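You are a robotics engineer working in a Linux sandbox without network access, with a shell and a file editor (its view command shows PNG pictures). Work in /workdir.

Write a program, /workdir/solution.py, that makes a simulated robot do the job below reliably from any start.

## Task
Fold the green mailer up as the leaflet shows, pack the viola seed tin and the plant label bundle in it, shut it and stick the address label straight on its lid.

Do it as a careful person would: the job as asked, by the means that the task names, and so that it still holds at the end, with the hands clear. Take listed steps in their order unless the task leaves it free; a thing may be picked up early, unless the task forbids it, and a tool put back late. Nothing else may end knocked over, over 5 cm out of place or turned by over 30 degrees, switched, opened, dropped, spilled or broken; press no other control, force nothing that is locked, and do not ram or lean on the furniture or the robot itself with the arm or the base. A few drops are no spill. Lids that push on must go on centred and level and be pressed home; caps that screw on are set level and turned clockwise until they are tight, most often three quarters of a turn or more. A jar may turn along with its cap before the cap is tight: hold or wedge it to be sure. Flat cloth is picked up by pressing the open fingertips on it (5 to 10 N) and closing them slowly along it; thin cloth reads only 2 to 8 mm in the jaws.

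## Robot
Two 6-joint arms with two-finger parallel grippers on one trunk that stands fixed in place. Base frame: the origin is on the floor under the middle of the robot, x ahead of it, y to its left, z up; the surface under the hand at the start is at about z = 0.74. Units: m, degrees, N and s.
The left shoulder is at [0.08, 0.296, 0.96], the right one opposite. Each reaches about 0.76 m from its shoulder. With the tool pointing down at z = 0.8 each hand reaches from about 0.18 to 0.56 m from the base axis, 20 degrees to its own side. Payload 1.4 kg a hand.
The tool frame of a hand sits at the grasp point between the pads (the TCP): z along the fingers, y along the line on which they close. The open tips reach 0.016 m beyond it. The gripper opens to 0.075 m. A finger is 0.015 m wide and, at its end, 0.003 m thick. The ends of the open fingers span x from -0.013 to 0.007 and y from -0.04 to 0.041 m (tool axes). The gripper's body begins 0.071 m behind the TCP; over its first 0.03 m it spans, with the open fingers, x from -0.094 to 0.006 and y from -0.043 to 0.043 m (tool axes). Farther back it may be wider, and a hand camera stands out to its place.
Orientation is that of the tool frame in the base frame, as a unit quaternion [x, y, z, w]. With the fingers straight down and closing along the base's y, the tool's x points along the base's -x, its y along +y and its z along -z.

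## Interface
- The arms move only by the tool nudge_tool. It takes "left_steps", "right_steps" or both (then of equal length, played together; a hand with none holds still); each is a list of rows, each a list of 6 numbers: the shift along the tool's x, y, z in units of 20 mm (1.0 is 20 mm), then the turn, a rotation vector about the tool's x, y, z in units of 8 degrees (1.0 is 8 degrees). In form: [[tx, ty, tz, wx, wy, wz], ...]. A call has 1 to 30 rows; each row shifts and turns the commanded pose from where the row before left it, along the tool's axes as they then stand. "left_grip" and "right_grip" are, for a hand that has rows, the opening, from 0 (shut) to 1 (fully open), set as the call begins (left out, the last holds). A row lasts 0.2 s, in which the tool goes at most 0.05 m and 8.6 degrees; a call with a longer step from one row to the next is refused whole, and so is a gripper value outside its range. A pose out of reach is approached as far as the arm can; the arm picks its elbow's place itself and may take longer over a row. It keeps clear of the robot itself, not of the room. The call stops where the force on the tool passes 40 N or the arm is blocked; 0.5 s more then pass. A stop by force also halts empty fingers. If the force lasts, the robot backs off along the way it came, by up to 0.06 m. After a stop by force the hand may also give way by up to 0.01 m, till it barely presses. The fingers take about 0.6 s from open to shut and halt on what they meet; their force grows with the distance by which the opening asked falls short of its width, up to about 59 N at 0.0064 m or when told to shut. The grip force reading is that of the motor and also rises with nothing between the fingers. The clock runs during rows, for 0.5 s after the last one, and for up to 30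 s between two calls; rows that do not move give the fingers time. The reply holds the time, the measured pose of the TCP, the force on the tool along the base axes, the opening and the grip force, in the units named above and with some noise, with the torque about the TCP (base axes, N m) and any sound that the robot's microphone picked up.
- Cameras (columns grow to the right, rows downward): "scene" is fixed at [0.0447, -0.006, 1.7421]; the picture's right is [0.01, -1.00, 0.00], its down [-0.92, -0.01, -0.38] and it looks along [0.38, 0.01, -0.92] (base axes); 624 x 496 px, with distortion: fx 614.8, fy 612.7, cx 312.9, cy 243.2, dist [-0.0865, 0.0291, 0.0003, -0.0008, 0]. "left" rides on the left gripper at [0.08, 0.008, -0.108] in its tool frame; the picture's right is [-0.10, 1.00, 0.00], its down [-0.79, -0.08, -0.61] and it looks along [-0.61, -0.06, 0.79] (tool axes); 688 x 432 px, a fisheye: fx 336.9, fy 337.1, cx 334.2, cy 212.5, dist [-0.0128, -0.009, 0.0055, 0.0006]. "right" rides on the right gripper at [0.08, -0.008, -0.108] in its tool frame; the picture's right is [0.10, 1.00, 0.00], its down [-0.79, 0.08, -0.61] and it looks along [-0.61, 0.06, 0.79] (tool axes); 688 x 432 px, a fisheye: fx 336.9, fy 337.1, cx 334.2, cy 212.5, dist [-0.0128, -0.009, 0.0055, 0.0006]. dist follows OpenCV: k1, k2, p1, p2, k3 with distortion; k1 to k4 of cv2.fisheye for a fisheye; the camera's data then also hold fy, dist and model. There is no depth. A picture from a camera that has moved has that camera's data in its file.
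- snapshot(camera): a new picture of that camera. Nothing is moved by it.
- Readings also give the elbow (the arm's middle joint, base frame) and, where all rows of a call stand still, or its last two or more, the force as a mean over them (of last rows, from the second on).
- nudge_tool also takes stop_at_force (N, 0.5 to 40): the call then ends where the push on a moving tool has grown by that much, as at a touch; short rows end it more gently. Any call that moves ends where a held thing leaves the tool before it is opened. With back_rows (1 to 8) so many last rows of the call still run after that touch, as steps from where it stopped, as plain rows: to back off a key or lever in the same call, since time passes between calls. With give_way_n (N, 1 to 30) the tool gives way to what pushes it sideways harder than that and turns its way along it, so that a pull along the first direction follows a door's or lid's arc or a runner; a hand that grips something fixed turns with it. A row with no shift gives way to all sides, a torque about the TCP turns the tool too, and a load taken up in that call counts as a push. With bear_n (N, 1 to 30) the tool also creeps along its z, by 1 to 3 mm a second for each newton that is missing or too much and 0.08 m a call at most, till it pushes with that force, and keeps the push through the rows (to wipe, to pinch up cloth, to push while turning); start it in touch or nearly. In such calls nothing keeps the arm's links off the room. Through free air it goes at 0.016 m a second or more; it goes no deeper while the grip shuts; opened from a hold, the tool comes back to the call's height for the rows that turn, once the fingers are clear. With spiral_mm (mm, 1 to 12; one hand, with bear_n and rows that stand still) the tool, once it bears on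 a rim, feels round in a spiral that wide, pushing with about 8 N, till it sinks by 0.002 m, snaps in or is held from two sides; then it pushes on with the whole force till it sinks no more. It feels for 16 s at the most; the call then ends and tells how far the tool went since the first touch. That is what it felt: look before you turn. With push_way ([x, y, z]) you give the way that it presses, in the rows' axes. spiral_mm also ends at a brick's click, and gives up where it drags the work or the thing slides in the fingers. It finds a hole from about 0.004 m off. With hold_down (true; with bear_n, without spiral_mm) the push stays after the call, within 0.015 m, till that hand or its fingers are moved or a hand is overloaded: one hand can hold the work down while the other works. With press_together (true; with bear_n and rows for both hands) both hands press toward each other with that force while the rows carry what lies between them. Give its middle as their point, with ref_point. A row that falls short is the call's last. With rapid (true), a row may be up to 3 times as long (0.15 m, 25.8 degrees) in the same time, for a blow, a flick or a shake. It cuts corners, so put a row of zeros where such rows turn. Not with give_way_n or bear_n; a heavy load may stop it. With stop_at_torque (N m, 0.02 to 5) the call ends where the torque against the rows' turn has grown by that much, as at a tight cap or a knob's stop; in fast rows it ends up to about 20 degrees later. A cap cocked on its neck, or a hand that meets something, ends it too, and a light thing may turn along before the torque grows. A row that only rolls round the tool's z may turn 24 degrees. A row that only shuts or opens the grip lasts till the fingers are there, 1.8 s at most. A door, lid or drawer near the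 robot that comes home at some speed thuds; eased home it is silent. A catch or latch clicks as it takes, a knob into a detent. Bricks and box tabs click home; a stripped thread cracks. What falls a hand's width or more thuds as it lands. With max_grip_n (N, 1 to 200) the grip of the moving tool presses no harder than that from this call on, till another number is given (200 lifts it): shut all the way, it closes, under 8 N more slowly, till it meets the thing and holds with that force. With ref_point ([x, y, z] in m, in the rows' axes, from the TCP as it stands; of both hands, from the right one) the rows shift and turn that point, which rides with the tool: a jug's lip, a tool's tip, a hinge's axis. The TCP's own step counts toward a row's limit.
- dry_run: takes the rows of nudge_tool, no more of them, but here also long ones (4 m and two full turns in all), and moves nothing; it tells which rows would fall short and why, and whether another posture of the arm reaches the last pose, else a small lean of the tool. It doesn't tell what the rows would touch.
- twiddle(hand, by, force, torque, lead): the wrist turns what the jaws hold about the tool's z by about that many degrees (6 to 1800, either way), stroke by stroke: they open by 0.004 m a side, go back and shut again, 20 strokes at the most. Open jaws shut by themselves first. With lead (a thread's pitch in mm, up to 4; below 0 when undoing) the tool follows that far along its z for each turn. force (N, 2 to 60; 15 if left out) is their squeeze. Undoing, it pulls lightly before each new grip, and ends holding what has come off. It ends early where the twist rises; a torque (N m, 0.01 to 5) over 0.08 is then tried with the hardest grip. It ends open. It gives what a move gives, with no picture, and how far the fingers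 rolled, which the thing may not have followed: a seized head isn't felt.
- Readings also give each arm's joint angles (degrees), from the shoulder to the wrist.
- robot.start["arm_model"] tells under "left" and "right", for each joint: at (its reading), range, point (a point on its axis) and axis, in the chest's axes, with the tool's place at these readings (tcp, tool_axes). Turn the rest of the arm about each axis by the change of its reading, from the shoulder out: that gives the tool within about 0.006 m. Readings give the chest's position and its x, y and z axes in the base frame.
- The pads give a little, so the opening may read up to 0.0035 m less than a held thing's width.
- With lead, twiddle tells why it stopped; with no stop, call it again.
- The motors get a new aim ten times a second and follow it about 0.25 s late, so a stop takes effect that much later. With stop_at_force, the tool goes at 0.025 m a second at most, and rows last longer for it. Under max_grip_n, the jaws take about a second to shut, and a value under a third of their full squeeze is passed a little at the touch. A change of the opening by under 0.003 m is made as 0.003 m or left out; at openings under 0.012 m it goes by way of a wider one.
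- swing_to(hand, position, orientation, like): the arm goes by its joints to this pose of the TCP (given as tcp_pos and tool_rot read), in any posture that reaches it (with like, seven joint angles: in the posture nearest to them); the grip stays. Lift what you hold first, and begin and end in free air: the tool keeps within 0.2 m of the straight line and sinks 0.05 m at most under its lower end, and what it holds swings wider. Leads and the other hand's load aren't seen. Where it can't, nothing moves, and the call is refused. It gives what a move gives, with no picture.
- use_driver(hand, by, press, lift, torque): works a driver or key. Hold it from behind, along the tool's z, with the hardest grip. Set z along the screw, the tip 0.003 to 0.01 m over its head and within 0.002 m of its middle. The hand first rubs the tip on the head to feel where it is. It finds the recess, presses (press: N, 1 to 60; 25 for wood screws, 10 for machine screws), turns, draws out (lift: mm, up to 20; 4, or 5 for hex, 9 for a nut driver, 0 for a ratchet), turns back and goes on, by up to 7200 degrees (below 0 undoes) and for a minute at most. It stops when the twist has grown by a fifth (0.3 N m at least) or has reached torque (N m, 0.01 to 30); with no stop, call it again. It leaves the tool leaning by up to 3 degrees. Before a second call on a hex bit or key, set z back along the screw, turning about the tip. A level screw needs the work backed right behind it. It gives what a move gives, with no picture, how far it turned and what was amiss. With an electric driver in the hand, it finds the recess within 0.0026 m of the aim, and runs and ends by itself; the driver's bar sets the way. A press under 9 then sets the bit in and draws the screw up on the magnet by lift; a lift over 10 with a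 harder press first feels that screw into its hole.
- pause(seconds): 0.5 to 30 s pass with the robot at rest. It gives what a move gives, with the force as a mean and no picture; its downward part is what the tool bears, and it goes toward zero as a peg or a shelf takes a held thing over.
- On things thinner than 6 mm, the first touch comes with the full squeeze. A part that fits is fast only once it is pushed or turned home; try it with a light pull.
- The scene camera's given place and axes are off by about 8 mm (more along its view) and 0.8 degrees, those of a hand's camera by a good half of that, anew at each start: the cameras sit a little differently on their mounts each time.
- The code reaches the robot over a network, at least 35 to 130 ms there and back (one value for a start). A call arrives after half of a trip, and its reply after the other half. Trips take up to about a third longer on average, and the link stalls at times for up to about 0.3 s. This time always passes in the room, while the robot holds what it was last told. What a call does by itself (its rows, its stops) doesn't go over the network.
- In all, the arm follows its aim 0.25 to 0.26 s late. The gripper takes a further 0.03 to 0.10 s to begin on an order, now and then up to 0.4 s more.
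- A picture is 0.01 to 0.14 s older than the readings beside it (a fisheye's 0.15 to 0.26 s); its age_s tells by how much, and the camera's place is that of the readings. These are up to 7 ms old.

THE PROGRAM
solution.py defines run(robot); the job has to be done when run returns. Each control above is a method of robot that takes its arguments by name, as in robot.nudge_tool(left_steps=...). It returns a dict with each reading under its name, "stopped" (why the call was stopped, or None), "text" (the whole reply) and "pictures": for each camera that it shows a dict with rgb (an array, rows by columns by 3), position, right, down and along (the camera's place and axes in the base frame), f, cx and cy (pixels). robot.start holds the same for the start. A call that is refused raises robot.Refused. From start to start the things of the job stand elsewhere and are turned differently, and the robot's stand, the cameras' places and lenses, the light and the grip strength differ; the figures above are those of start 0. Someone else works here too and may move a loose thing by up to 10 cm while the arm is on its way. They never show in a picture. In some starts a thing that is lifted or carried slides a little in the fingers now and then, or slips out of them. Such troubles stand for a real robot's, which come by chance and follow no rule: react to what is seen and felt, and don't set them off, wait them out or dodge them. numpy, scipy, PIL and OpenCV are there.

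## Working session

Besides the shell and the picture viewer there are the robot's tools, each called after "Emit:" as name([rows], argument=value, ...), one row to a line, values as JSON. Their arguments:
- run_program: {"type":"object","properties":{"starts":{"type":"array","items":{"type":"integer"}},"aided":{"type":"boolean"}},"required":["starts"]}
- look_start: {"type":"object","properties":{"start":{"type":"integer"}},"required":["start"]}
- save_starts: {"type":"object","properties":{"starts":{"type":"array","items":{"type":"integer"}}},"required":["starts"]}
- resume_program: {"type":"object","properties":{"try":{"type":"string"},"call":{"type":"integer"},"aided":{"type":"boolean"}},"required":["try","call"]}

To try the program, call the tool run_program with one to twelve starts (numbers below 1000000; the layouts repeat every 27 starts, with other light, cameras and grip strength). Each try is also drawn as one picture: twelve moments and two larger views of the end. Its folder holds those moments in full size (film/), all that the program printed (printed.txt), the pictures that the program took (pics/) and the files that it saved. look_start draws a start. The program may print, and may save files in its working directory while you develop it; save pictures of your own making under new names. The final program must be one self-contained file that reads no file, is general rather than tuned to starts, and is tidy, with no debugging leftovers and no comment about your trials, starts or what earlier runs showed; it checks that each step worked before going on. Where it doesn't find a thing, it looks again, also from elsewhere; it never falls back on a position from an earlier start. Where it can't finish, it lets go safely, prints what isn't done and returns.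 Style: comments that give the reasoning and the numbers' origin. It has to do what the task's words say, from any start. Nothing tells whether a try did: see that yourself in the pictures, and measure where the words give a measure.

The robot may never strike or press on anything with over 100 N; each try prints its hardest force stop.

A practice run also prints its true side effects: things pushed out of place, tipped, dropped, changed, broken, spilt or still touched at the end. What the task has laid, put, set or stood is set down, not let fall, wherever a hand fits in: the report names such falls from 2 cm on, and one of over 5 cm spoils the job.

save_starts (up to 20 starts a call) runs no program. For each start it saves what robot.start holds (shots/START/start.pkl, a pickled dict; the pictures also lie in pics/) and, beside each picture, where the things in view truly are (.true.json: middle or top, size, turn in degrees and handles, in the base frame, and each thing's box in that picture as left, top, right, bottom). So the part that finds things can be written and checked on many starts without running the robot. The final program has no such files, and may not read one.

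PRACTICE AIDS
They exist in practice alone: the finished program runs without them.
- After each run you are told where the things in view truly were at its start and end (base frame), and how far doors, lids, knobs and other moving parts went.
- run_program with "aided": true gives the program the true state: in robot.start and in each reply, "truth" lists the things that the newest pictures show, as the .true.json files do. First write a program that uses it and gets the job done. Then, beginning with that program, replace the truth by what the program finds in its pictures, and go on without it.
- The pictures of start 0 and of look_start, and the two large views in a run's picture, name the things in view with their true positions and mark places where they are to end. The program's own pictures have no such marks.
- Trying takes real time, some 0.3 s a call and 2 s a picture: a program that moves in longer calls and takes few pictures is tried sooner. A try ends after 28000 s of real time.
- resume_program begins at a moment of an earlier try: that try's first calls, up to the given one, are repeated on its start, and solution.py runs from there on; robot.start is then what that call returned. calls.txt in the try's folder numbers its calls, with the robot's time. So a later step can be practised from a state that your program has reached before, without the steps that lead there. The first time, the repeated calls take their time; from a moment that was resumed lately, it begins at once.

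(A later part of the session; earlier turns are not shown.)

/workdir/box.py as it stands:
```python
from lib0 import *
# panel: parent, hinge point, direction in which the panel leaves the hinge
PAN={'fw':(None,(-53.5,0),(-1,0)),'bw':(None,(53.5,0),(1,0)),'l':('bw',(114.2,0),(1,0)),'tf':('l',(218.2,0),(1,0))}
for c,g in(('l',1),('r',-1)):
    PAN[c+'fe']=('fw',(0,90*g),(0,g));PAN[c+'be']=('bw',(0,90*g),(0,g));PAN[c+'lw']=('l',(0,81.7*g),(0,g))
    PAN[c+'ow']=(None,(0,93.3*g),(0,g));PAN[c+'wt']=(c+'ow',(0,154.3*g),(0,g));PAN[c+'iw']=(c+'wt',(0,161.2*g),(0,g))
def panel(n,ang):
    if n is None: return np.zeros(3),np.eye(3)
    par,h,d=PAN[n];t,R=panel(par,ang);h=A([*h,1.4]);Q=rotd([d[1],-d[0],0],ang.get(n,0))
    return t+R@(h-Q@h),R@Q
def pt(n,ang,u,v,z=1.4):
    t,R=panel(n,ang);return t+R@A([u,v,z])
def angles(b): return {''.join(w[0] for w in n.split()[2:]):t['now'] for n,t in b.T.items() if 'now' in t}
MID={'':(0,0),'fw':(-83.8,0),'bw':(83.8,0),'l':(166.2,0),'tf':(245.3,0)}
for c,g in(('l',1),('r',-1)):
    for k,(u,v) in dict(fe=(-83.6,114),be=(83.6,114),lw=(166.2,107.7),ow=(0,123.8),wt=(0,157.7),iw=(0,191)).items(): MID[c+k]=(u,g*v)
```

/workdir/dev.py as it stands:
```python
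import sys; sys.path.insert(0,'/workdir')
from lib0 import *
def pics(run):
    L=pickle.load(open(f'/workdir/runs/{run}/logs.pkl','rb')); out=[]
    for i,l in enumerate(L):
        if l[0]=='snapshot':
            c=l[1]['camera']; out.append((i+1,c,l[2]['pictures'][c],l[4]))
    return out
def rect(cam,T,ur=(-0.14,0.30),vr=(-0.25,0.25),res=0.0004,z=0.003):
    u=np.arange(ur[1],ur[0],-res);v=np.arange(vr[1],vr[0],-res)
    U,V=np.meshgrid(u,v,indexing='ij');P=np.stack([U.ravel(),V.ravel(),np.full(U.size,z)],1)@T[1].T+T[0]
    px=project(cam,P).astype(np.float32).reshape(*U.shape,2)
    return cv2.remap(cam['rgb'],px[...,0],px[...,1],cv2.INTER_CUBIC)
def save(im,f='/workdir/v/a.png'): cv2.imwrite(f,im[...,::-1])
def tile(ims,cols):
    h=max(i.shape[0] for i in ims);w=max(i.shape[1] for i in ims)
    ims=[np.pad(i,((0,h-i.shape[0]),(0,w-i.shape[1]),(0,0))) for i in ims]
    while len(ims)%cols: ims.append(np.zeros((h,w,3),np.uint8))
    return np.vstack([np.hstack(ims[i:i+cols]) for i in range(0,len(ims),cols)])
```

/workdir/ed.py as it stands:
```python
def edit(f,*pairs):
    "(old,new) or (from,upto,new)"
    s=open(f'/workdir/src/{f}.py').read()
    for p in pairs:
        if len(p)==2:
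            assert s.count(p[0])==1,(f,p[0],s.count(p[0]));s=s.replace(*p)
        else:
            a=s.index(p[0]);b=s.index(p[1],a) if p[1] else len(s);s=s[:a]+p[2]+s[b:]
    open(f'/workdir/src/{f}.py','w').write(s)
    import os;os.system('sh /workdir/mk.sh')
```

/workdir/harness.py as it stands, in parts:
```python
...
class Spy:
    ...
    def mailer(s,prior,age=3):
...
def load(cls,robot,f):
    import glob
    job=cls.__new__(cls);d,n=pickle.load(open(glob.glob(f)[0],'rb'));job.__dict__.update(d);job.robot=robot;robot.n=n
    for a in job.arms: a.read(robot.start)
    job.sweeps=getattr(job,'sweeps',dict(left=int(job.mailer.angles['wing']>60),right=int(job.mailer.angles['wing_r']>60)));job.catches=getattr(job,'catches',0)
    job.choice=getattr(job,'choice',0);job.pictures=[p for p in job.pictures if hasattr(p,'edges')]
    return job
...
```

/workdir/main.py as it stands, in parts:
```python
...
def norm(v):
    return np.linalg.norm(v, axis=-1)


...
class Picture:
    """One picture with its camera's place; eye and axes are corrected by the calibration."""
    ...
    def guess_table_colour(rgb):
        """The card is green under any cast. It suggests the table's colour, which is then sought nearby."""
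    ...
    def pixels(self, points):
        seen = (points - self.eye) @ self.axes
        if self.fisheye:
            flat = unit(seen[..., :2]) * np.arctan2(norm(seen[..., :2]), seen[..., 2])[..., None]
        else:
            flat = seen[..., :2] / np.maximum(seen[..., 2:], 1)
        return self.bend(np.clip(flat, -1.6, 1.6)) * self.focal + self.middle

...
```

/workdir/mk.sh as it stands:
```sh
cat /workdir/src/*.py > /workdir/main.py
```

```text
truly, at the start (base frame, m): green mailer middle [0.244, 0.044, 0.741], turned -83.0 degrees; viola seed tin middle [0.441, 0.274, 0.748], turned -28.0 degrees; green mailer inside top [0.248, 0.044, 0.743], turned -83.0 degrees; plant label bundle middle [0.472, 0.398, 0.748], turned -174.0 degrees; address label middle [0.403, -0.346, 0.815], turned -64.0 degrees; green mailer left lid wing middle [0.396, 0.168, 0.741], turned to 0.0 degrees (shut 90.0, open 0.0); green mailer left back ear middle [0.312, 0.167, 0.741], turned to 0.0 degrees (shut 90.0, open 0.0); green mailer right outer wall middle [0.259, -0.079, 0.741], turned to -0.0 degrees (shut 90.0, open 0.0); green mailer right wall top middle [0.264, -0.113, 0.741], turned to 0.0 degrees (shut 90.0, open 0.0); green mailer right back ear middle [0.34, -0.058, 0.741], turned to 0.0 degrees (shut 90.0, open 0.0); green mailer right inner wall middle [0.268, -0.146, 0.741], turned to 0.0 degrees (shut 90.0, open 0.0); green mailer right front ear middle [0.176, -0.079, 0.741], turned to -0.0 degrees (shut 90.0, open 0.0); green mailer left inner wall middle [0.22, 0.233, 0.741], turned to 0.0 degrees (shut 90.0, open 0.0); green mailer left wall top middle [0.224, 0.2, 0.741], turned to 0.0 degrees (shut 90.0, open 0.0); green mailer left outer wall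 middle [0.229, 0.167, 0.741], turned to -0.0 degrees (shut 90.0, open 0.0); green mailer back wall middle [0.327, 0.054, 0.741], turned to -0.0 degrees (shut 90.0, open 0.0)
truly, at the end (base frame, m): address label middle [0.426, -0.043, 0.802], turned -83.0 degrees; label feeder middle [0.439, -0.328, 0.777], turned -64.0 degrees; green mailer left wall top middle [0.408, 0.064, 0.803], turned to 86.5 degrees (shut 90.0, open 0.0); green mailer right wall top middle [0.43, -0.115, 0.802], turned to 90.7 degrees (shut 90.0, open 0.0); green mailer left outer wall middle [0.408, 0.067, 0.772], turned to 89.6 degrees (shut 90.0, open 0.0); green mailer right outer wall middle [0.431, -0.118, 0.772], turned to 89.5 degrees (shut 90.0, open 0.0); green mailer left inner wall middle [0.408, 0.06, 0.773], turned to 92.8 degrees (shut 90.0, open 0.0); green mailer left lid wing middle [0.41, 0.057, 0.778], turned to 89.0 degrees (shut 90.0, open 0.0); green mailer right inner wall middle [0.43, -0.111, 0.772], turned to 88.6 degrees (shut 90.0, open 0.0); green mailer right lid wing middle [0.43, -0.107, 0.778], turned to 89.8 degrees (shut 90.0, open 0.0); green mailer lid middle [0.419, -0.025, 0.8], turned to 91.4 degrees (shut 90.0, open 0.0); green mailer front wall middle [0.366, -0.032, 0.772], turned to 89.3 degrees (shut 90.0, open 0.0); green mailer back wall middle [0.472, -0.019, 0.772], turned to 91.1 degrees (shut 90.0, open 0.0); leaflet middle [0.685, 0.144, 0.873], turned -90.0 degrees; blue blotter middle [0.393, 0.585, 0.751], turned -89.0 degrees; batten rest middle [0.356, 0.585, 0.744], turned -90.0 degrees
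truly, parts that move: green mailer left lid wing turns from 90 (shut) to 0 (open) degrees: 0 at the start, -9.9 to 149 on the way, 89 at the end; green mailer left back ear turns from 90 (shut) to 0 (open) degrees: 0 at the start, -33.5 to 154.7 on the way, 89.9 at the end; green mailer right outer wall turns from 90 (shut) to 0 (open) degrees: -0 at the start, -1.9 to 90.4 on the way, 89.5 at the end; green mailer right wall top turns from 90 (shut) to 0 (open) degrees: 0 at the start, 0 to 99.5 on the way, 90.7 at the end; green mailer right back ear turns from 90 (shut) to 0 (open) degrees: 0 at the start, -33.5 to 166 on the way, 89.5 at the end; green mailer right inner wall turns from 90 (shut) to 0 (open) degrees: 0 at the start, -0.1 to 110.7 on the way, 88.6 at the end; green mailer right front ear turns from 90 (shut) to 0 (open) degrees: -0 at the start, -27.9 to 156.2 on the way, 89.5 at the end; green mailer left inner wall turns from 90 (shut) to 0 (open) degrees: 0 at the start, -0.4 to 108.7 on the way, 92.8 at the end
The mailer is folded, packed, shut and labelled.

start 456: the program ran to its end; ended at 1266 s after 628 calls; force stops 0; side effects: none; picture: runs/149_start456/film.png
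truly, at the start (base frame, m): green mailer middle [0.386, 0.042, 0.741], turned -124.0 degrees; viola seed tin middle [0.335, 0.32, 0.748], turned -94.0 degrees; green mailer inside top [0.389, 0.04, 0.743], turned -124.0 degrees; plant label bundle middle [0.439, 0.267, 0.748], turned 76.0 degrees; address label middle [0.519, -0.405, 0.815], turned -88.0 degrees; green mailer left front ear middle [0.382, 0.182, 0.741], turned to -0.0 degrees (shut 90.0, open 0.0); green mailer right wall top middle [0.297, -0.088, 0.741], turned to 0.0 degrees (shut 90.0, open 0.0); green mailer right front ear middle [0.254, -0.005, 0.741], turned to -0.0 degrees (shut 90.0, open 0.0); green mailer right outer wall middle [0.316, -0.06, 0.741], turned to -0.0 degrees (shut 90.0, open 0.0); green mailer right inner wall middle [0.278, -0.116, 0.741], turned to 0.0 degrees (shut 90.0, open 0.0); green mailer front wall middle [0.317, 0.089, 0.741], turned to 0.0 degrees (shut 90.0, open 0.0); green mailer left outer wall middle [0.456, 0.145, 0.741], turned to -0.0 degrees (shut 90.0, open 0.0); green mailer left wall top middle [0.475, 0.173, 0.741], turned to 0.0 degrees (shut 90.0, open 0.0); green mailer left inner wall middle [0.494, 0.2, 0.741], turned to 0.0 degrees (shut 90.0, open 0.0); green mailer right back ear middle [0.39, -0.098, 0.741], turned to 0.0 degrees (shut 90.0, open 0.0); green mailer left back ear middle [0.518, 0.089, 0.741], turned to 0.0 degrees (shut 90.0, open 0.0)
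truly, at the end (base frame, m): address label middle [0.412, -0.025, 0.802], turned -89.0 degrees; green mailer right wall top middle [0.411, -0.097, 0.802], turned to 91.5 degrees (shut 90.0, open 0.0); green mailer left wall top middle [0.408, 0.083, 0.803], turned to 82.8 degrees (shut 90.0, open 0.0); green mailer right outer wall middle [0.411, -0.101, 0.772], turned to 89.6 degrees (shut 90.0, open 0.0); green mailer left outer wall middle [0.408, 0.086, 0.772], turned to 89.6 degrees (shut 90.0, open 0.0); green mailer right inner wall middle [0.411, -0.094, 0.772], turned to 87.9 degrees (shut 90.0, open 0.0); green mailer right lid wing middle [0.412, -0.088, 0.778], turned to 92.8 degrees (shut 90.0, open 0.0); green mailer left inner wall middle [0.409, 0.079, 0.773], turned to 96.5 degrees (shut 90.0, open 0.0); green mailer left lid wing middle [0.41, 0.075, 0.778], turned to 89.0 degrees (shut 90.0, open 0.0); green mailer lid middle [0.41, -0.007, 0.8], turned to 91.5 degrees (shut 90.0, open 0.0); green mailer front wall middle [0.356, -0.008, 0.772], turned to 89.3 degrees (shut 90.0, open 0.0); green mailer back wall middle [0.463, -0.007, 0.772], turned to 91.1 degrees (shut 90.0, open 0.0); label feeder middle [0.56, -0.404, 0.777], turned -88.0 degrees; cover card middle [0.408, 0.485, 0.751], turned -89.0 degrees; pink blotter middle [0.323, 0.485, 0.751], turned -91.0 degrees; batten rest middle [0.456, 0.485, 0.744], turned -90.0 degrees
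truly, parts that move: green mailer left front ear turns from 90 (shut) to 0 (open) degrees: -0 at the start, -34.1 to 163.1 on the way, 89.5 at the end; green mailer right wall top turns from 90 (shut) to 0 (open) degrees: 0 at the start, -1.1 to 97.9 on the way, 91.5 at the end; green mailer right front ear turns from 90 (shut) to 0 (open) degrees: -0 at the start, -31.1 to 157 on the way, 89.5 at the end; green mailer right outer wall turns from 90 (shut) to 0 (open) degrees: -0 at the start, -8.1 to 90.4 on the way, 89.6 at the end; green mailer right inner wall turns from 90 (shut) to 0 (open) degrees: 0 at the start, -0.1 to 113.3 on the way, 87.9 at the end; green mailer front wall turns from 90 (shut) to 0 (open) degrees: 0 at the start, -0.1 to 148.3 on the way, 89.3 at the end; green mailer left outer wall turns from 90 (shut) to 0 (open) degrees: -0 at the start, -0.4 to 90.6 on the way, 89.6 at the end; green mailer left wall top turns from 90 (shut) to 0 (open) degrees: 0 at the start, 0 to 99 on the way, 82.8 at the end
The mailer is folded, packed, shut and labelled.
```

```bash
cd /workdir; cat src/2_vision.py; ls runs/149_start441/pics | head -70 | tr '\n' ' '
```

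```text
# ---------------------------------------------------------------------------- pictures

# Colours are divided by the table's, which takes out the light and the camera's cast. The card
# then reads as below, and anything grey, such as a hand, as a multiple of (1, 1.08, 1.26).
CARD_COLOUR = vec(0.39, 0.73, 0.60)
EXCESS_GREEN = vec(-0.69, 1, -0.31)  # gives zero on both table and grey, 0.275 on the card


def sample(image, pixels, outside=0.0):
    return ndimage.map_coordinates(image, [pixels[..., 1], pixels[..., 0]], order=1, cval=outside)


def ridges(image, steepness):
    """Edge points to a fraction of a pixel, with the direction in which the image rises."""
    slope = np.stack([cv2.Sobel(image, cv2.CV_32F, *d, scale=1 / 8) for d in ((1, 0), (0, 1))], -1)
    size = norm(slope)
    rows, columns = np.nonzero(size > steepness)
    pixels, uphill, here = np.c_[columns, rows].astype(float), unit(slope[rows, columns]), size[rows, columns]
    before, after = sample(size, pixels - uphill), sample(size, pixels + uphill)
    peak = (here >= before) & (here > after)
    shift = (before - after)[peak] / (before - 2 * here + after)[peak] / 2
    return pixels[peak] + shift[:, None] * uphill[peak], uphill[peak]


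class Picture:
    """One picture with its camera's place; eye and axes are corrected by the calibration."""

    def __init__(self, shot, table_colour=None):
        self.focal, self.middle = vec(shot['f'], shot.get('fy', shot['f'])), vec(shot['cx'], shot['cy'])
        self.fisheye = shot.get('model') == 'fisheye'
        self.lens = np.array(shot.get('dist', np.zeros(5)), float)
        self.eye = 1000 * np.array(shot['position'], float)
        self.axes = Rotation.from_matrix(np.array([shot['right'], shot['down'], shot['along']]).T).as_matrix()
        self.told = self.eye, self.axes
        self.rgb, self.table_colour = shot['rgb'], np.ones(3)
        self.table_colour = self.guess_table_colour(self.colours()) if table_colour is None else table_colour
        red, green, blue = np.moveaxis(self.colours(), -1, 0)
        excess = (self.colours() @ EXCESS_GREEN).astype(np.float32)
        greenness, blueness = excess / (green + 0.08), (blue - red) / (blue + red + 0.05)
        self.card = greenness > 0.17  # half the card's
        self.table = (abs(greenness) < 0.07) & (abs(blueness) < 0.055) & (green > 0.35) & (green < 1.4)
        # Where the mailer surely is not. Pale things count only from a hand: from above they may be an arm.
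        behind = self.table | ((green > 1.3) & ~self.card & self.fisheye)
        self.background = cv2.erode(behind.astype(np.uint8), np.ones((5, 5), np.uint8))
        # The leaflet's green drawings are small patches of their own.
        labels, sizes = cv2.connectedComponentsWithStats(self.card.astype(np.uint8))[1:3]
        self.mailer = self.card & (sizes[labels, cv2.CC_STAT_AREA] > (1500 if self.fisheye else 700))
        self.edges = self.card_edges(excess, green, behind.astype(np.float32))

    def colours(self):
        return cv2.GaussianBlur(self.rgb.astype(np.float32), (0, 0), 0.9) / self.table_colour.astype(np.float32)

    @staticmethod
    def guess_table_colour(rgb):
        """The card is green under any cast. It suggests the table's colour, which is then sought nearby."""
        colours = rgb[::3, ::3].reshape(-1, 3) + 1
        card = colours[colours @ EXCESS_GREEN > 0.25 * colours[:, 1] + 3]
        if len(card) < 100:
            raise Trouble('no green card in view')
        guess = np.median(card, 0) / CARD_COLOUR
        for spread in (0.06, 0.04, 0.04):
            ratio = np.log(colours / guess)
            shade = ratio.mean(1)
            near = (abs(shade) < 0.3) & (norm(ratio - shade[:, None]) < spread)
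            guess = np.median(colours[near], 0) if near.sum() > 100 else guess
        return guess

    def bend(self, flat):
        """The lens: ideal image coordinates (angles, in a fisheye) to real ones."""
        r2, k = (flat ** 2).sum(-1, keepdims=True), self.lens
        if self.fisheye:
            return flat * (1 + r2 * (k[0] + r2 * (k[1] + r2 * (k[2] + r2 * k[3]))))
        skew = k[[3, 2]]
        return flat * (1 + r2 * (k[0] + r2 * (k[1] + r2 * k[4])) + 2 * (flat @ skew)[..., None]) + r2 * skew

    def pixels(self, points):
        seen = (points - self.eye) @ self.axes
        if self.fisheye:
            flat = unit(seen[..., :2]) * np.arctan2(norm(seen[..., :2]), seen[..., 2])[..., None]
        else:
            flat = seen[..., :2] / np.maximum(seen[..., 2:], 1)
        return self.bend(np.clip(flat, -1.6, 1.6)) * self.focal + self.middle

    def rays(self, pixels):
        """Unit rays in the camera's own axes."""
        flat = real = (pixels - self.middle) / self.focal
        for _ in range(8):
            flat = flat + real - self.bend(flat)
        if self.fisheye:
            angle = norm(flat)[..., None]
            return np.concatenate([unit(flat) * np.sin(angle), np.cos(angle)], -1)
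        return unit(np.concatenate([flat, np.ones_like(flat[..., :1])], -1))

    def lookup(self, image, points):
        """The image's values where these points show, and zero out of view."""
        column, row = np.moveaxis(np.rint(self.pixels(points)).astype(int), -1, 0)
        inside = (column >= 0) & (column < image.shape[1]) & (row >= 0) & (row < image.shape[0])
        values = image[row * inside, column * inside]
        values[~inside] = 0
        return values

    def card_edges(self, excess, green, behind, most=450):
        """Rays through the card's edges, the direction across each, and which of them are firm.

        Card against background is firm: it must be the mailer's outline. Card against card may be
        an edge or a shadow. Card against anything else may be a hand in front of it, and is left out.
        """
        card = self.mailer.astype(np.float32)
        pixels, inward = ridges(excess, 0.025)
        within, beyond = pixels + 2.5 * inward, pixels - 3.5 * inward
        firm = (sample(card, within) > 0.9) & (sample(behind, beyond) > 0.9) & (sample(behind, beyond - 2 * inward) > 0.5)
        folds, uphill = ridges(np.log(green + 0.25), 0.03)
        inner = (sample(card, folds + 4 * uphill) > 0.9) & (sample(card, folds - 4 * uphill) > 0.9)
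        groups = [np.c_[pixels, inward][firm], np.c_[folds, uphill][inner]]
        groups = [g[np.linspace(0, len(g) - 1, min(len(g), most)).astype(int)] for g in groups]
        found = np.vstack(groups)
        rays = self.rays(found[:, :2])
        along = self.rays(found[:, :2] + found[:, [3, 2]] * [-1, 1])
        return rays, unit(np.cross(rays, along)), np.arange(len(found)) < len(groups[0])


Match = namedtuple('Match', 'gap normal ray depth panel firm')


def match_edges(mailer, picture, eye, axes):
    """Pair each edge point with an edge of the model; gap is how far it lies outside that edge.

    With the eye, an edge spans a plane, and a convex panel shows where a ray is inside all of its
    planes. That holds for any lens.
    """
    rays, across, firm = picture.edges
    rays, across, each = rays @ axes.T, across @ axes.T, np.arange(len(rays))
    normals = mailer.turns[:, :, 2]
    ends = mailer.edges - eye
    height = (ends[:, 0, 0] * normals).sum(1)
    ends = ends - (np.sign(height)[:, None] * normals * THICKNESS / 2)[:, None, None]  # the face in view
    planes = unit(np.cross(ends[:, :, 0], ends[:, :, 1])) * -np.sign(height)[:, None, None]
    beyond = np.einsum('ni,pei->npe', rays, planes, optimize=True)
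    edge, outside = beyond.argmax(2), beyond.max(2)
    # Seen edge-on, the planes leave an endless sliver: a cone round the panel cuts it off.
    corners = unit(ends[:, :, 0])
    axis = unit(corners.sum(1))
    width = np.arccos(np.einsum('pei,pi->pe', corners, axis).min(1))
    outside = np.maximum(outside, np.arccos(np.clip(rays @ axis.T, -1, 1)) - width - 0.003)
    a, b = np.moveaxis(ends[np.arange(len(NAMES)), edge], 2, 0)
    normal = planes[np.arange(len(NAMES)), edge]
    depth = norm(np.cross(a, b)) / (norm(np.cross(rays[:, None], b - a)) + 1e-9)
    depth = np.minimum(depth, np.maximum(norm(a), norm(b)))
    gap = outside * depth
    cover = np.where(gap < -3, abs(height / (rays @ normals.T + 1e-9)), np.inf).min(1)
    hidden = depth > cover[:, None] + 6
    askew = abs(np.einsum('npi,ni->np', normal, across)) < 0.9
    loose = abs(gap) + 1000 * (hidden | askew)
    panel = np.where(firm, outside.argmin(1), loose.argmin(1))
    gap = np.where(firm | (loose[each, panel] < 1000), gap[each, panel], 1000)
    return Match(gap, normal[each, panel], rays, depth[each, panel], panel, firm)


def edge_noise(match, picture):
    """Half a pixel from the picture and 0.7 mm from the model's outline."""
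    return np.hypot(0.7, 0.5 * match.depth / picture.focal[0])


Fit = namedtuple('Fit', 'mailer cameras weight')


def fit_mailer(mailer, pictures, pose_doubt, angle_doubts, camera_doubt, reaches, firm_only=False):
    """Robust Gauss-Newton on the edges for the mailer's pose, some creases and a small shift and
    turn of each camera. The doubts are the priors' spreads; reaches say from how far an edge
    pulls in each round. weight is the inverse covariance of the unknowns, in that order.
    """
    creases = list(angle_doubts)
    first = 3 + len(creases)
    prior = 1 / np.r_[pose_doubt, list(angle_doubts.values()), np.tile(np.repeat(camera_doubt, 3), len(pictures))] ** 2
    change, start, degree = np.zeros(len(prior)), mailer, np.radians(1)
    for reach in reaches:
        weight, pull = np.diag(prior), prior * change
        cameras = change[first:].reshape(-1, 6)
        for i, (picture, camera) in enumerate(zip(pictures, cameras)):
            eye = picture.eye + camera[:3]
            m = match_edges(mailer, picture, eye, rotation(degree * camera[3:]) @ picture.axes)
            points = eye + m.ray * m.depth[:, None]
            slope = np.zeros((len(points), len(prior)))
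            slope[:, :2] = -m.normal[:, :2]
            slope[:, 2] = -degree * np.cross(points - mailer.frame[0], m.normal)[:, 2]
            for k, crease in enumerate(creases):
                hinge, axis = mailer.hinge(crease)
                slope[:, 3 + k] = -degree * (np.cross(points - hinge, m.normal) @ axis) * Mailer.CARRIES[crease][m.panel]
            slope[:, first + 6 * i:first + 6 * i + 6] = np.c_[m.normal, degree * np.cross(points - eye, m.normal)]
            noise = edge_noise(m, picture)
            scale = np.maximum(np.where(m.firm, reach, min(reach, 4)), 2 * noise)
            # Neighbouring points share their errors, so ten of them count as one.
            trust = np.where(m.firm, 0.1, 0 if firm_only else 0.04) / (1 + (m.gap / scale) ** 2) ** 2 / (scale / 2) ** 2
            weight += slope.T @ (slope * trust[:, None])
            pull += slope.T @ (trust * m.gap)
        change -= np.linalg.solve(weight, pull)
        mailer = Mailer(start.pose + change[:3],
                        {**start.angles, **{c: start.angles[c] + d for c, d in zip(creases, change[3:])}})
    return Fit(mailer, change[first:].reshape(-1, 6), weight)


def search_pose(mailer, pictures, poses):
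    """Of these poses, the one that puts most of the model on card and least of it on the table."""
    origin, axes = mailer.frame
    dots = (mailer.dots()[::3] - origin) @ axes
    scores = np.zeros(len(poses))
    for picture in pictures:
        votes = picture.card.astype(np.int8) - picture.table
        for yaw in np.unique(poses[:, 2]):
            these = poses[:, 2] == yaw
            points = (dots @ about(Z, yaw).T + TABLE_Z * Z) + (poses[these] * [1, 1, 0])[:, None]
            scores[these] += picture.lookup(votes, points).mean(1)
    return Mailer(poses[scores.argmax()], mailer.angles), scores.max()


000_left.json 000_left.png 000_right.json 000_right.png 000_scene.json 000_scene.png 003_scene.json 003_scene.png 005_scene.json 005_scene.png 008_left.json 008_left.png 010_left.json 010_left.png 011_scene.json 011_scene.png 013_left.json 013_left.png 016_left.json 016_left.png 018_left.json 018_left.png 021_left.json 021_left.png 022_scene.json 022_scene.png 024_left.json 024_left.png 027_left.json 027_left.png 029_left.json 029_left.png 032_left.json 032_left.png 033_scene.json 033_scene.png 035_left.json 035_left.png 038_scene.json 038_scene.png 041_right.json 041_right.png 043_right.json 043_right.png 044_scene.json 044_scene.png 046_right.json 046_right.png 049_right.json 049_right.png 051_right.json 051_right.png 054_right.json 054_right.png 055_scene.json 055_scene.png 057_right.json 057_right.png 060_right.json 060_right.png 062_right.json 062_right.png 065_right.json 065_right.png 066_scene.json 066_scene.png 068_right.json 068_right.png 071_scene.json 071_scene.png 
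```

```bash
cd /workdir; python - <<'E'
from dev import *
import glob,os
fs=sorted(glob.glob('runs/149_start441/pics/*.png'),key=lambda f:int(os.path.basename(f).split('_')[0]))
sel=[f for f in fs if 'scene' in f][:2]+[f for f in fs if 'left' in f][1:6:2]+[f for f in fs if 'right' in f][1:8:2]
print([os.path.basename(f) for f in sel])
save(tile([cv2.resize(cv2.imread(f)[...,::-1],(520,380)) for f in sel],3))
E
```

```text
['000_scene.png', '003_scene.png', '008_left.png', '013_left.png', '018_left.png', '041_right.png', '046_right.png', '051_right.png', '057_right.png']
```

View /workdir/v/a.png

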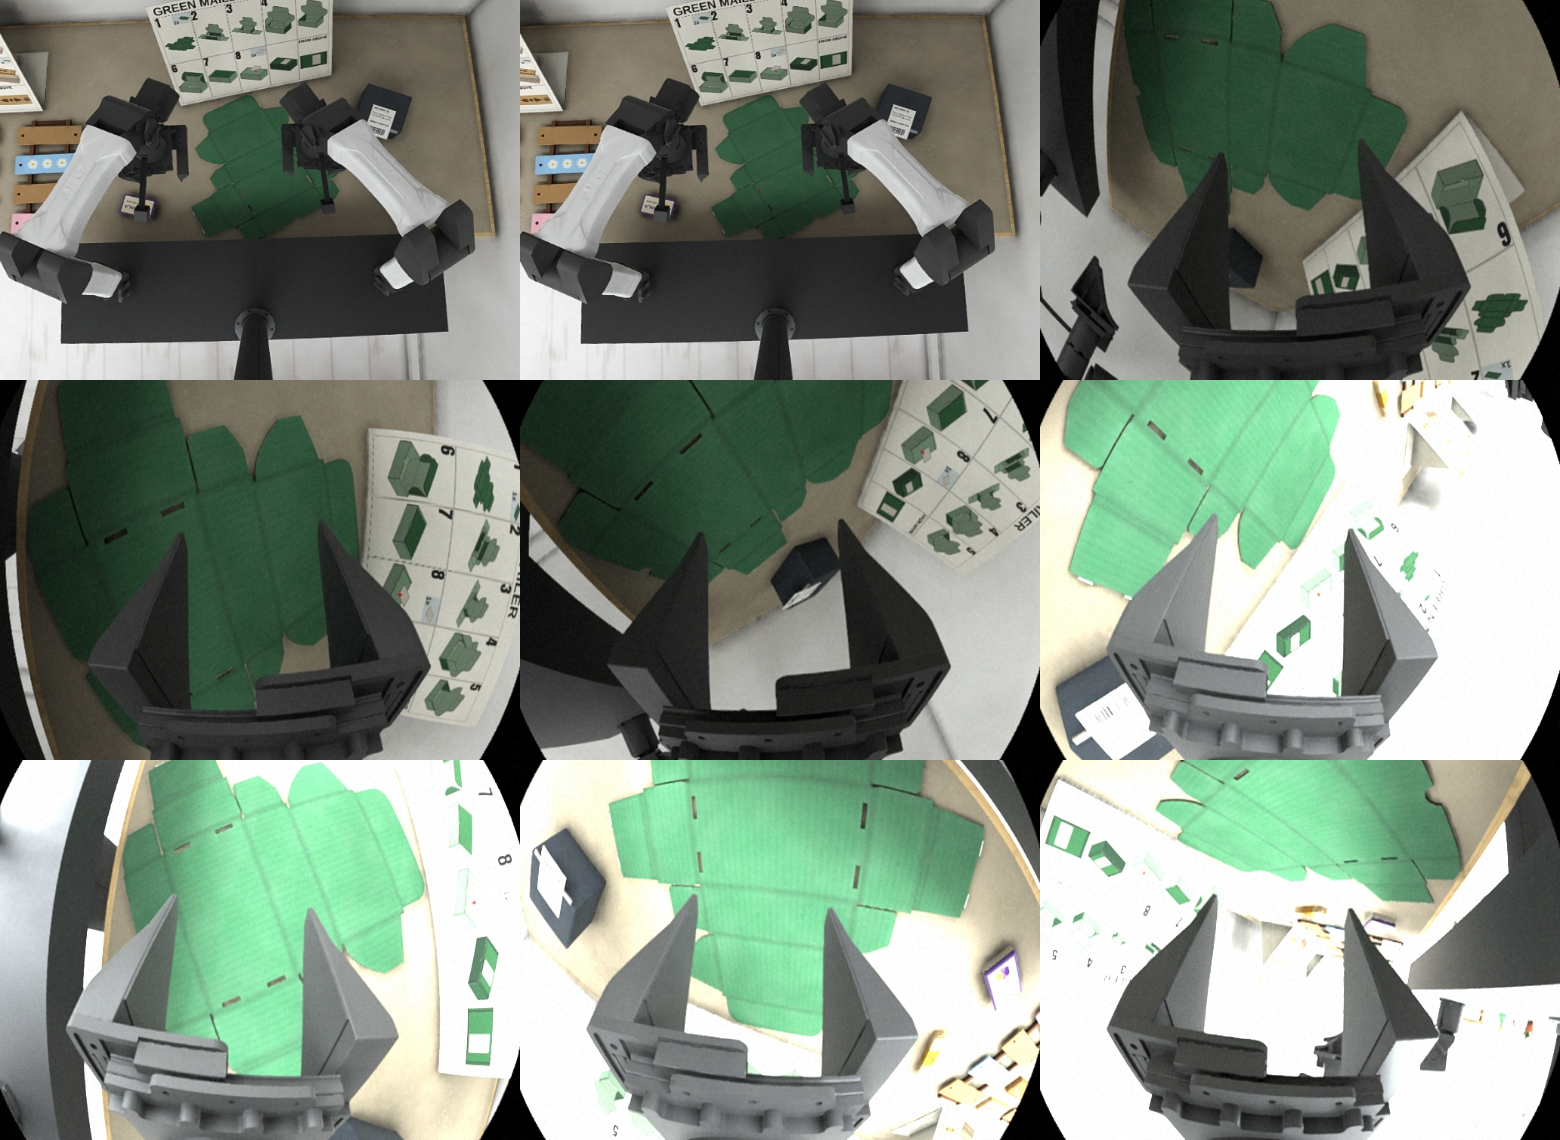

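```bash
cd /workdir; cat > t8.py <<'E'
import sys,glob,os,json
from harness import *
from dev import tile,save as sv
def shot(f):
    j=json.load(open(f[:-3]+'json'));j=j.get('camera',j);j['rgb']=cv2.imread(f)[...,::-1].copy();return j
def masks(p):
    im=p.rgb.copy()//2;im[p.table]=(150,110,60);im[p.mailer]=(0,200,0);im[(p.background>0)&~p.table]=(90,90,200)
    rays,_,firm=p.edges;px=p.pixels(p.eye+100*rays@p.axes.T)
    for (x,y),f in zip(px,firm): cv2.circle(im,(int(x),int(y)),1,(255,0,0) if f else (255,255,0),-1)
    return im
if __name__=='__main__':
  d=glob.glob(f'runs/{sys.argv[1]}*')[0];cam=sys.argv[2]
  fs=sorted(glob.glob(d+f'/pics/*_{cam}.png'),key=lambda f:int(os.path.basename(f).split('_')[0]))[:12];ims=[]
  for f in fs:
    try:
        p=Picture(shot(f));print(os.path.basename(f),'table',p.table_colour,'card',np.median(p.rgb[p.mailer],0) if p.mailer.any() else None,'firm',p.edges[2].sum(),'sat',(p.rgb.max(2)>=254).mean().round(2));ims.append(cv2.resize(masks(p),(413,259)))
    except Trouble as e: print(f,e)
  sv(tile(ims,4))
E
python t8.py 149_start441 right
python - <<'E'
import glob,cv2,numpy as np,os
from t8 import *
out=[]
for d in sorted(glob.glob('runs/1[2-4]*_start*')):
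    if not os.path.exists(d+'/pics/008_left.png'): continue
    row=[]
    for cam in('left','right','scene'):
        fs=sorted(glob.glob(d+f'/pics/*_{cam}.png'),key=lambda f:int(os.path.basename(f).split('_')[0]))[2:8:2]
        try: row.append(int(np.median([Picture.guess_table_colour(cv2.GaussianBlur(cv2.imread(f)[...,::-1].astype(np.float32),(0,0),0.9))[0] for f in fs])))
        except Exception as e: row.append(0)
    out.append((d.split('start')[1],*row))
out=list({o[0]:o for o in out}.values())
a=np.array([o[1:] for o in out]);print(len(a));print('left',np.sort(a[:,0]));print('right',np.sort(a[:,1]));print('scene',np.sort(a[:,2]))
print([o for o in out if max(o[1:])>175 or min(o[1:])<70])
E
```

```text
000_right.png table [367.1 322.6 292.2] card [142. 235. 174.] firm 58 sat 0.4
041_right.png table [246.1 235.8 204.9] card [133. 221. 163.] firm 450 sat 0.39
043_right.png table [357.7 315.8 284.9] card [138. 229. 170.] firm 119 sat 0.23
046_right.png table [363.  320.8 289.3] card [140. 233. 172.] firm 61 sat 0.21
049_right.png table [221.8 211.7 182.8] card [136. 227. 167.] firm 411 sat 0.34
051_right.png table [221.2 211.  183. ] card [131. 215. 160.] firm 450 sat 0.26
054_right.png table [330.8 289.2 261.2] card [128. 210. 156.] firm 122 sat 0.26
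057_right.png table [344.  300.6 272.1] card [134. 220. 163.] firm 80 sat 0.38
060_right.png table [376.  330.5 298.4] card [145. 240. 178.] firm 66 sat 0.33
062_right.png table [373.7 329.7 297.5] card [144. 239. 177.] firm 228 sat 0.27
065_right.png table [363.7 322.2 289.9] card [141. 234. 173.] firm 329 sat 0.28
068_right.png table [316.7 276.5 250. ] card [122. 201. 149.] firm 142 sat 0.31
33
left [ 92  94  96  96  97 100 101 102 102 105 111 111 111 112 112 113 113 114 114 115 116 118 119 119 119 121 126 127 132 136 139 140 145]
right [ 81  81  88 101 102 104 106 106 107 107 107 108 108 110 110 111 112 113 116 116 118 119 119 119 120 121 123 126 132 136 154 155 330]
scene [ 86  88  89  89  89  92  94  95  98 100 101 101 101 101 102 105 105 111 114 115 115 115 118 118 118 119 119 119 120 124 126 131 138]
[('441', 114, 330, 118)]
```

View /workdir/v/a.png

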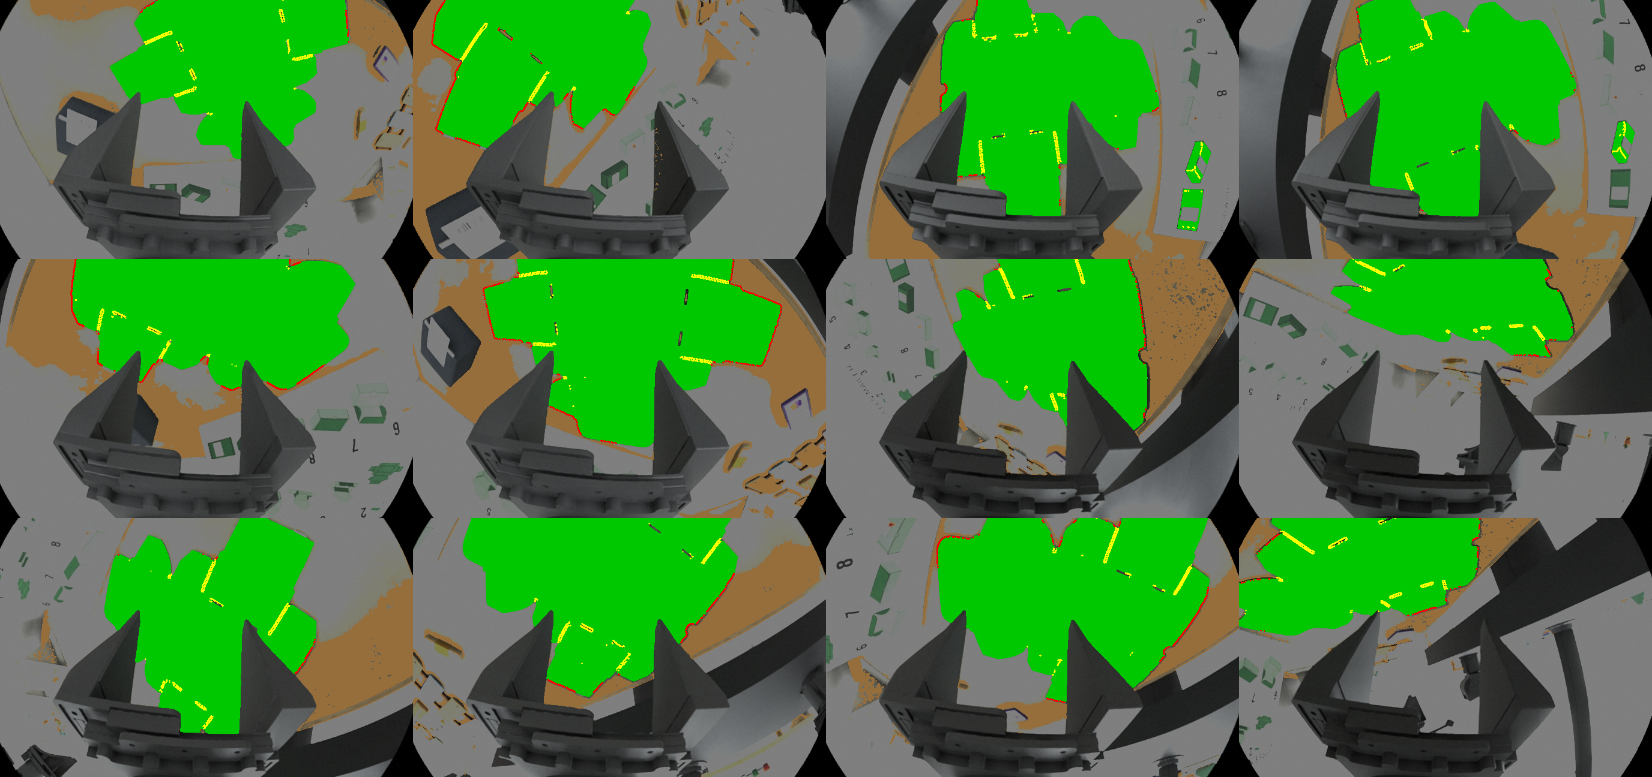

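```bash
cd /workdir; cat > t9.py <<'E'
import glob,cv2,numpy as np,os,re
from t8 import *
seen={}
for d in sorted(glob.glob('runs/*_start*'))+glob.glob('shots/*'):
    n=int(re.findall(r'(\d+)$',d)[0])
    fs=[glob.glob(d+f'/pics/000_{c}.png') for c in('left','right','scene')]
    if n in seen or not all(fs): continue
    row=[]
    for f in fs:
        im=cv2.imread(f[0])[...,::-1];c=cv2.GaussianBlur(im.astype(np.float32),(0,0),0.9)[::3,::3].reshape(-1,3)+1
        card=c[c@EXCESS_GREEN>0.25*c[:,1]+3]
        row+=[int(np.median(card[:,1])) if len(card)>100 else 0,int(np.median(im[-40:,300:400,1]))]
    seen[n]=row
a=np.array(list(seen.values()));print(len(a))
for i,c in enumerate(('left card','left hand','right card','right hand','scene card')): print(c,np.percentile(a[:,i][a[:,i]>0],[0,2,10,50,90,98,100]))
print({n:r[:5] for n,r in seen.items() if max(r[0],r[2],r[4])>125 or max(r[1],r[3])>60})
E
python t9.py; ls shots/100 shots/100/pics 2>/dev/null | head -20
```

```text
158
left card [49.  53.1 60.  70.  84.  88.  91. ]
left hand [25.  27.  30.  36.5 48.  62.4 72. ]
right card [ 50.   59.   68.   79.5  95.3 104.7 235. ]
right hand [ 23.   27.1  35.   43.   54.   63.6 122. ]
scene card [ 55.   59.   63.7  76.   89.   95.9 100. ]
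{28: [91, 49, 111, 64, 100], 205: [62, 34, 74, 68, 66], 412: [66, 35, 96, 64, 74], 428: [79, 42, 115, 61, 80], 441: [74, 38, 235, 122, 81], 104: [88, 72, 90, 48, 98], 146: [82, 63, 98, 50, 77], 129: [84, 70, 90, 47, 78], 101: [61, 67, 69, 44, 65]}
shots/100:
pics
start.pkl

shots/100/pics:
000_left.json
000_left.png
000_left.true.json
000_right.json
000_right.png
000_right.true.json
000_scene.json
000_scene.png
000_scene.true.json
```

```bash
cd /workdir; cp -r src old/src_2025; python - <<'E'
from ed import edit
edit('2_vision',('''        red, green, blue = np.moveaxis(self.colours(), -1, 0)
        excess = (self.colours() @ EXCESS_GREEN).astype(np.float32)
''','''        # A clipped channel is taken to be as bright as the others, so that an overexposed table keeps its hue.
        colours, clipped = self.colours(), self.rgb > CLIPPED
        colours, white = np.where(clipped, colours.max(-1, keepdims=True), colours), clipped.all(-1)
        (red, green, blue), excess = np.moveaxis(colours, -1, 0), (colours @ EXCESS_GREEN).astype(np.float32)
'''),
('''(green > 0.35) & (green < 1.4)
        # Where the mailer surely is not. Pale things count only from a hand: from above they may be an arm.
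        behind = self.table | ((green > 1.3) & ~self.card & self.fisheye)
''','''(green > 0.35) & (green < 1.4) & ~white
        # Where the mailer surely is not. Pale things count only from a hand: from above they may be an arm.
        behind = self.table | (white & (green < 1.4)) | ((green > 1.3) & ~self.card & self.fisheye)
'''),
('''            near = (abs(shade) < 0.3) & (norm(ratio - shade[:, None]) < spread)
''','''            near = (abs(shade) < 0.3) & (norm(ratio - shade[:, None]) < spread) & (colours.max(1) < CLIPPED)
'''),
('''0.275 on the card
''','''0.275 on the card
CLIPPED = 240  # of 255, which leaves room for the grain
'''))
E
python t8.py 149_start441 right; cat src/5_watch.py | sed -n '1,/^class Watcher/p'
```

```text
000_right.png table [367.1 322.6 292.2] card [142. 235. 174.] firm 450 sat 0.4
041_right.png table [344.1 303.5 273.7] card [133. 221. 163.] firm 450 sat 0.39
043_right.png table [357.7 315.8 284.9] card [138. 229. 170.] firm 450 sat 0.23
046_right.png table [363.  320.8 289.3] card [140. 233. 172.] firm 450 sat 0.21
049_right.png table [351.  311.2 280.1] card [136. 227. 167.] firm 450 sat 0.34
051_right.png table [338.6 296.4 268.4] card [131. 215. 160.] firm 450 sat 0.26
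054_right.png table [330.8 289.2 261.2] card [128. 210. 156.] firm 450 sat 0.26
057_right.png table [344.  300.6 272.1] card [134. 220. 163.] firm 450 sat 0.38
060_right.png table [376.  330.5 298.4] card [145. 240. 178.] firm 450 sat 0.33
062_right.png table [373.7 329.7 297.5] card [144. 239. 177.] firm 450 sat 0.27
065_right.png table [363.7 322.2 289.9] card [141. 234. 173.] firm 450 sat 0.28
068_right.png table [316.7 276.5 250. ] card [122. 201. 149.] firm 450 sat 0.31
# ---------------------------------------------------------------------------- following the mailer

def misfit(mailer, pictures, reach):
    """Counts the edge points farther than about reach from the model, and the model's points on background."""
    total, dots = 0.0, mailer.dots()
    for picture in pictures:
        match = match_edges(mailer, picture, picture.eye, picture.axes)
        squares = (match.gap / np.where(match.firm, reach, 0.6 * reach)) ** 2
        total += np.where(match.firm, 1, 0.4) @ (squares / (1 + squares)) + 2 * picture.lookup(picture.background, dots).sum()
    return total


def explained(mailer, pictures):
    """The share of the outline in all pictures that the model accounts for."""
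    matches = [match_edges(mailer, picture, picture.eye, picture.axes) for picture in pictures]
    hits = np.concatenate([(abs(m.gap) < 3 + m.depth / 250)[m.firm] for m in matches])
    return hits.sum() / max(len(hits), 60)


def refit(before, pictures, expected, locked, unsure=False):
    """Creases just worked on may be anywhere from where they were to beyond where they are
    expected, and after a mishap any crease may be anywhere. They are scanned through that span,
    and then everything is polished together."""
    if unsure:
        expected = {**before.angles, **expected}
    if before.angles['back'] > 45:  # the upright lid sways at any touch, and its end is far out
        expected = {'lid': before.angles['lid'], **expected}
    doubts = {crease: 20 if crease in expected else 4 for crease in CREASES if crease not in locked}
    spans = {crease: (0, 90) if unsure else sorted((before.angles[crease], expected[crease]))
             for crease in doubts if crease in expected}

    def cost(mailer, reach):
        return misfit(mailer, pictures, reach) + sum(abs(mailer.angles[c] - expected[c]) for c in spans) / 10

    def scan(mailer, reach):
        for crease, (low, high) in spans.items():
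            tries = [mailer.with_angles(**{crease: angle}) for angle in np.arange(low - 15, high + 25, 6)]
            mailer = min([mailer] + tries, key=lambda m: cost(m, reach))
        return mailer

    def polish(mailer, reaches):
        mailer = fit_mailer(mailer, pictures, (20, 20, 10), doubts, (0.8, 0.2), reaches).mailer
        # Seen edge-on, a wall could lean inward by any amount, but it never rests beyond upright.
        return mailer.with_angles(**{wall: min(mailer.angles[wall], 92) for wall in ('front', 'back')})

    starts = [before.with_angles(**expected), before][:1 + (len(spans) > 1)]
    rough = [polish(scan(start, 7), (16, 10, 7)) for start in starts]
    return polish(scan(min(rough, key=lambda m: cost(m, 4)), 3.5), (7, 5, 3, 2))


class Watcher(Rig):
```

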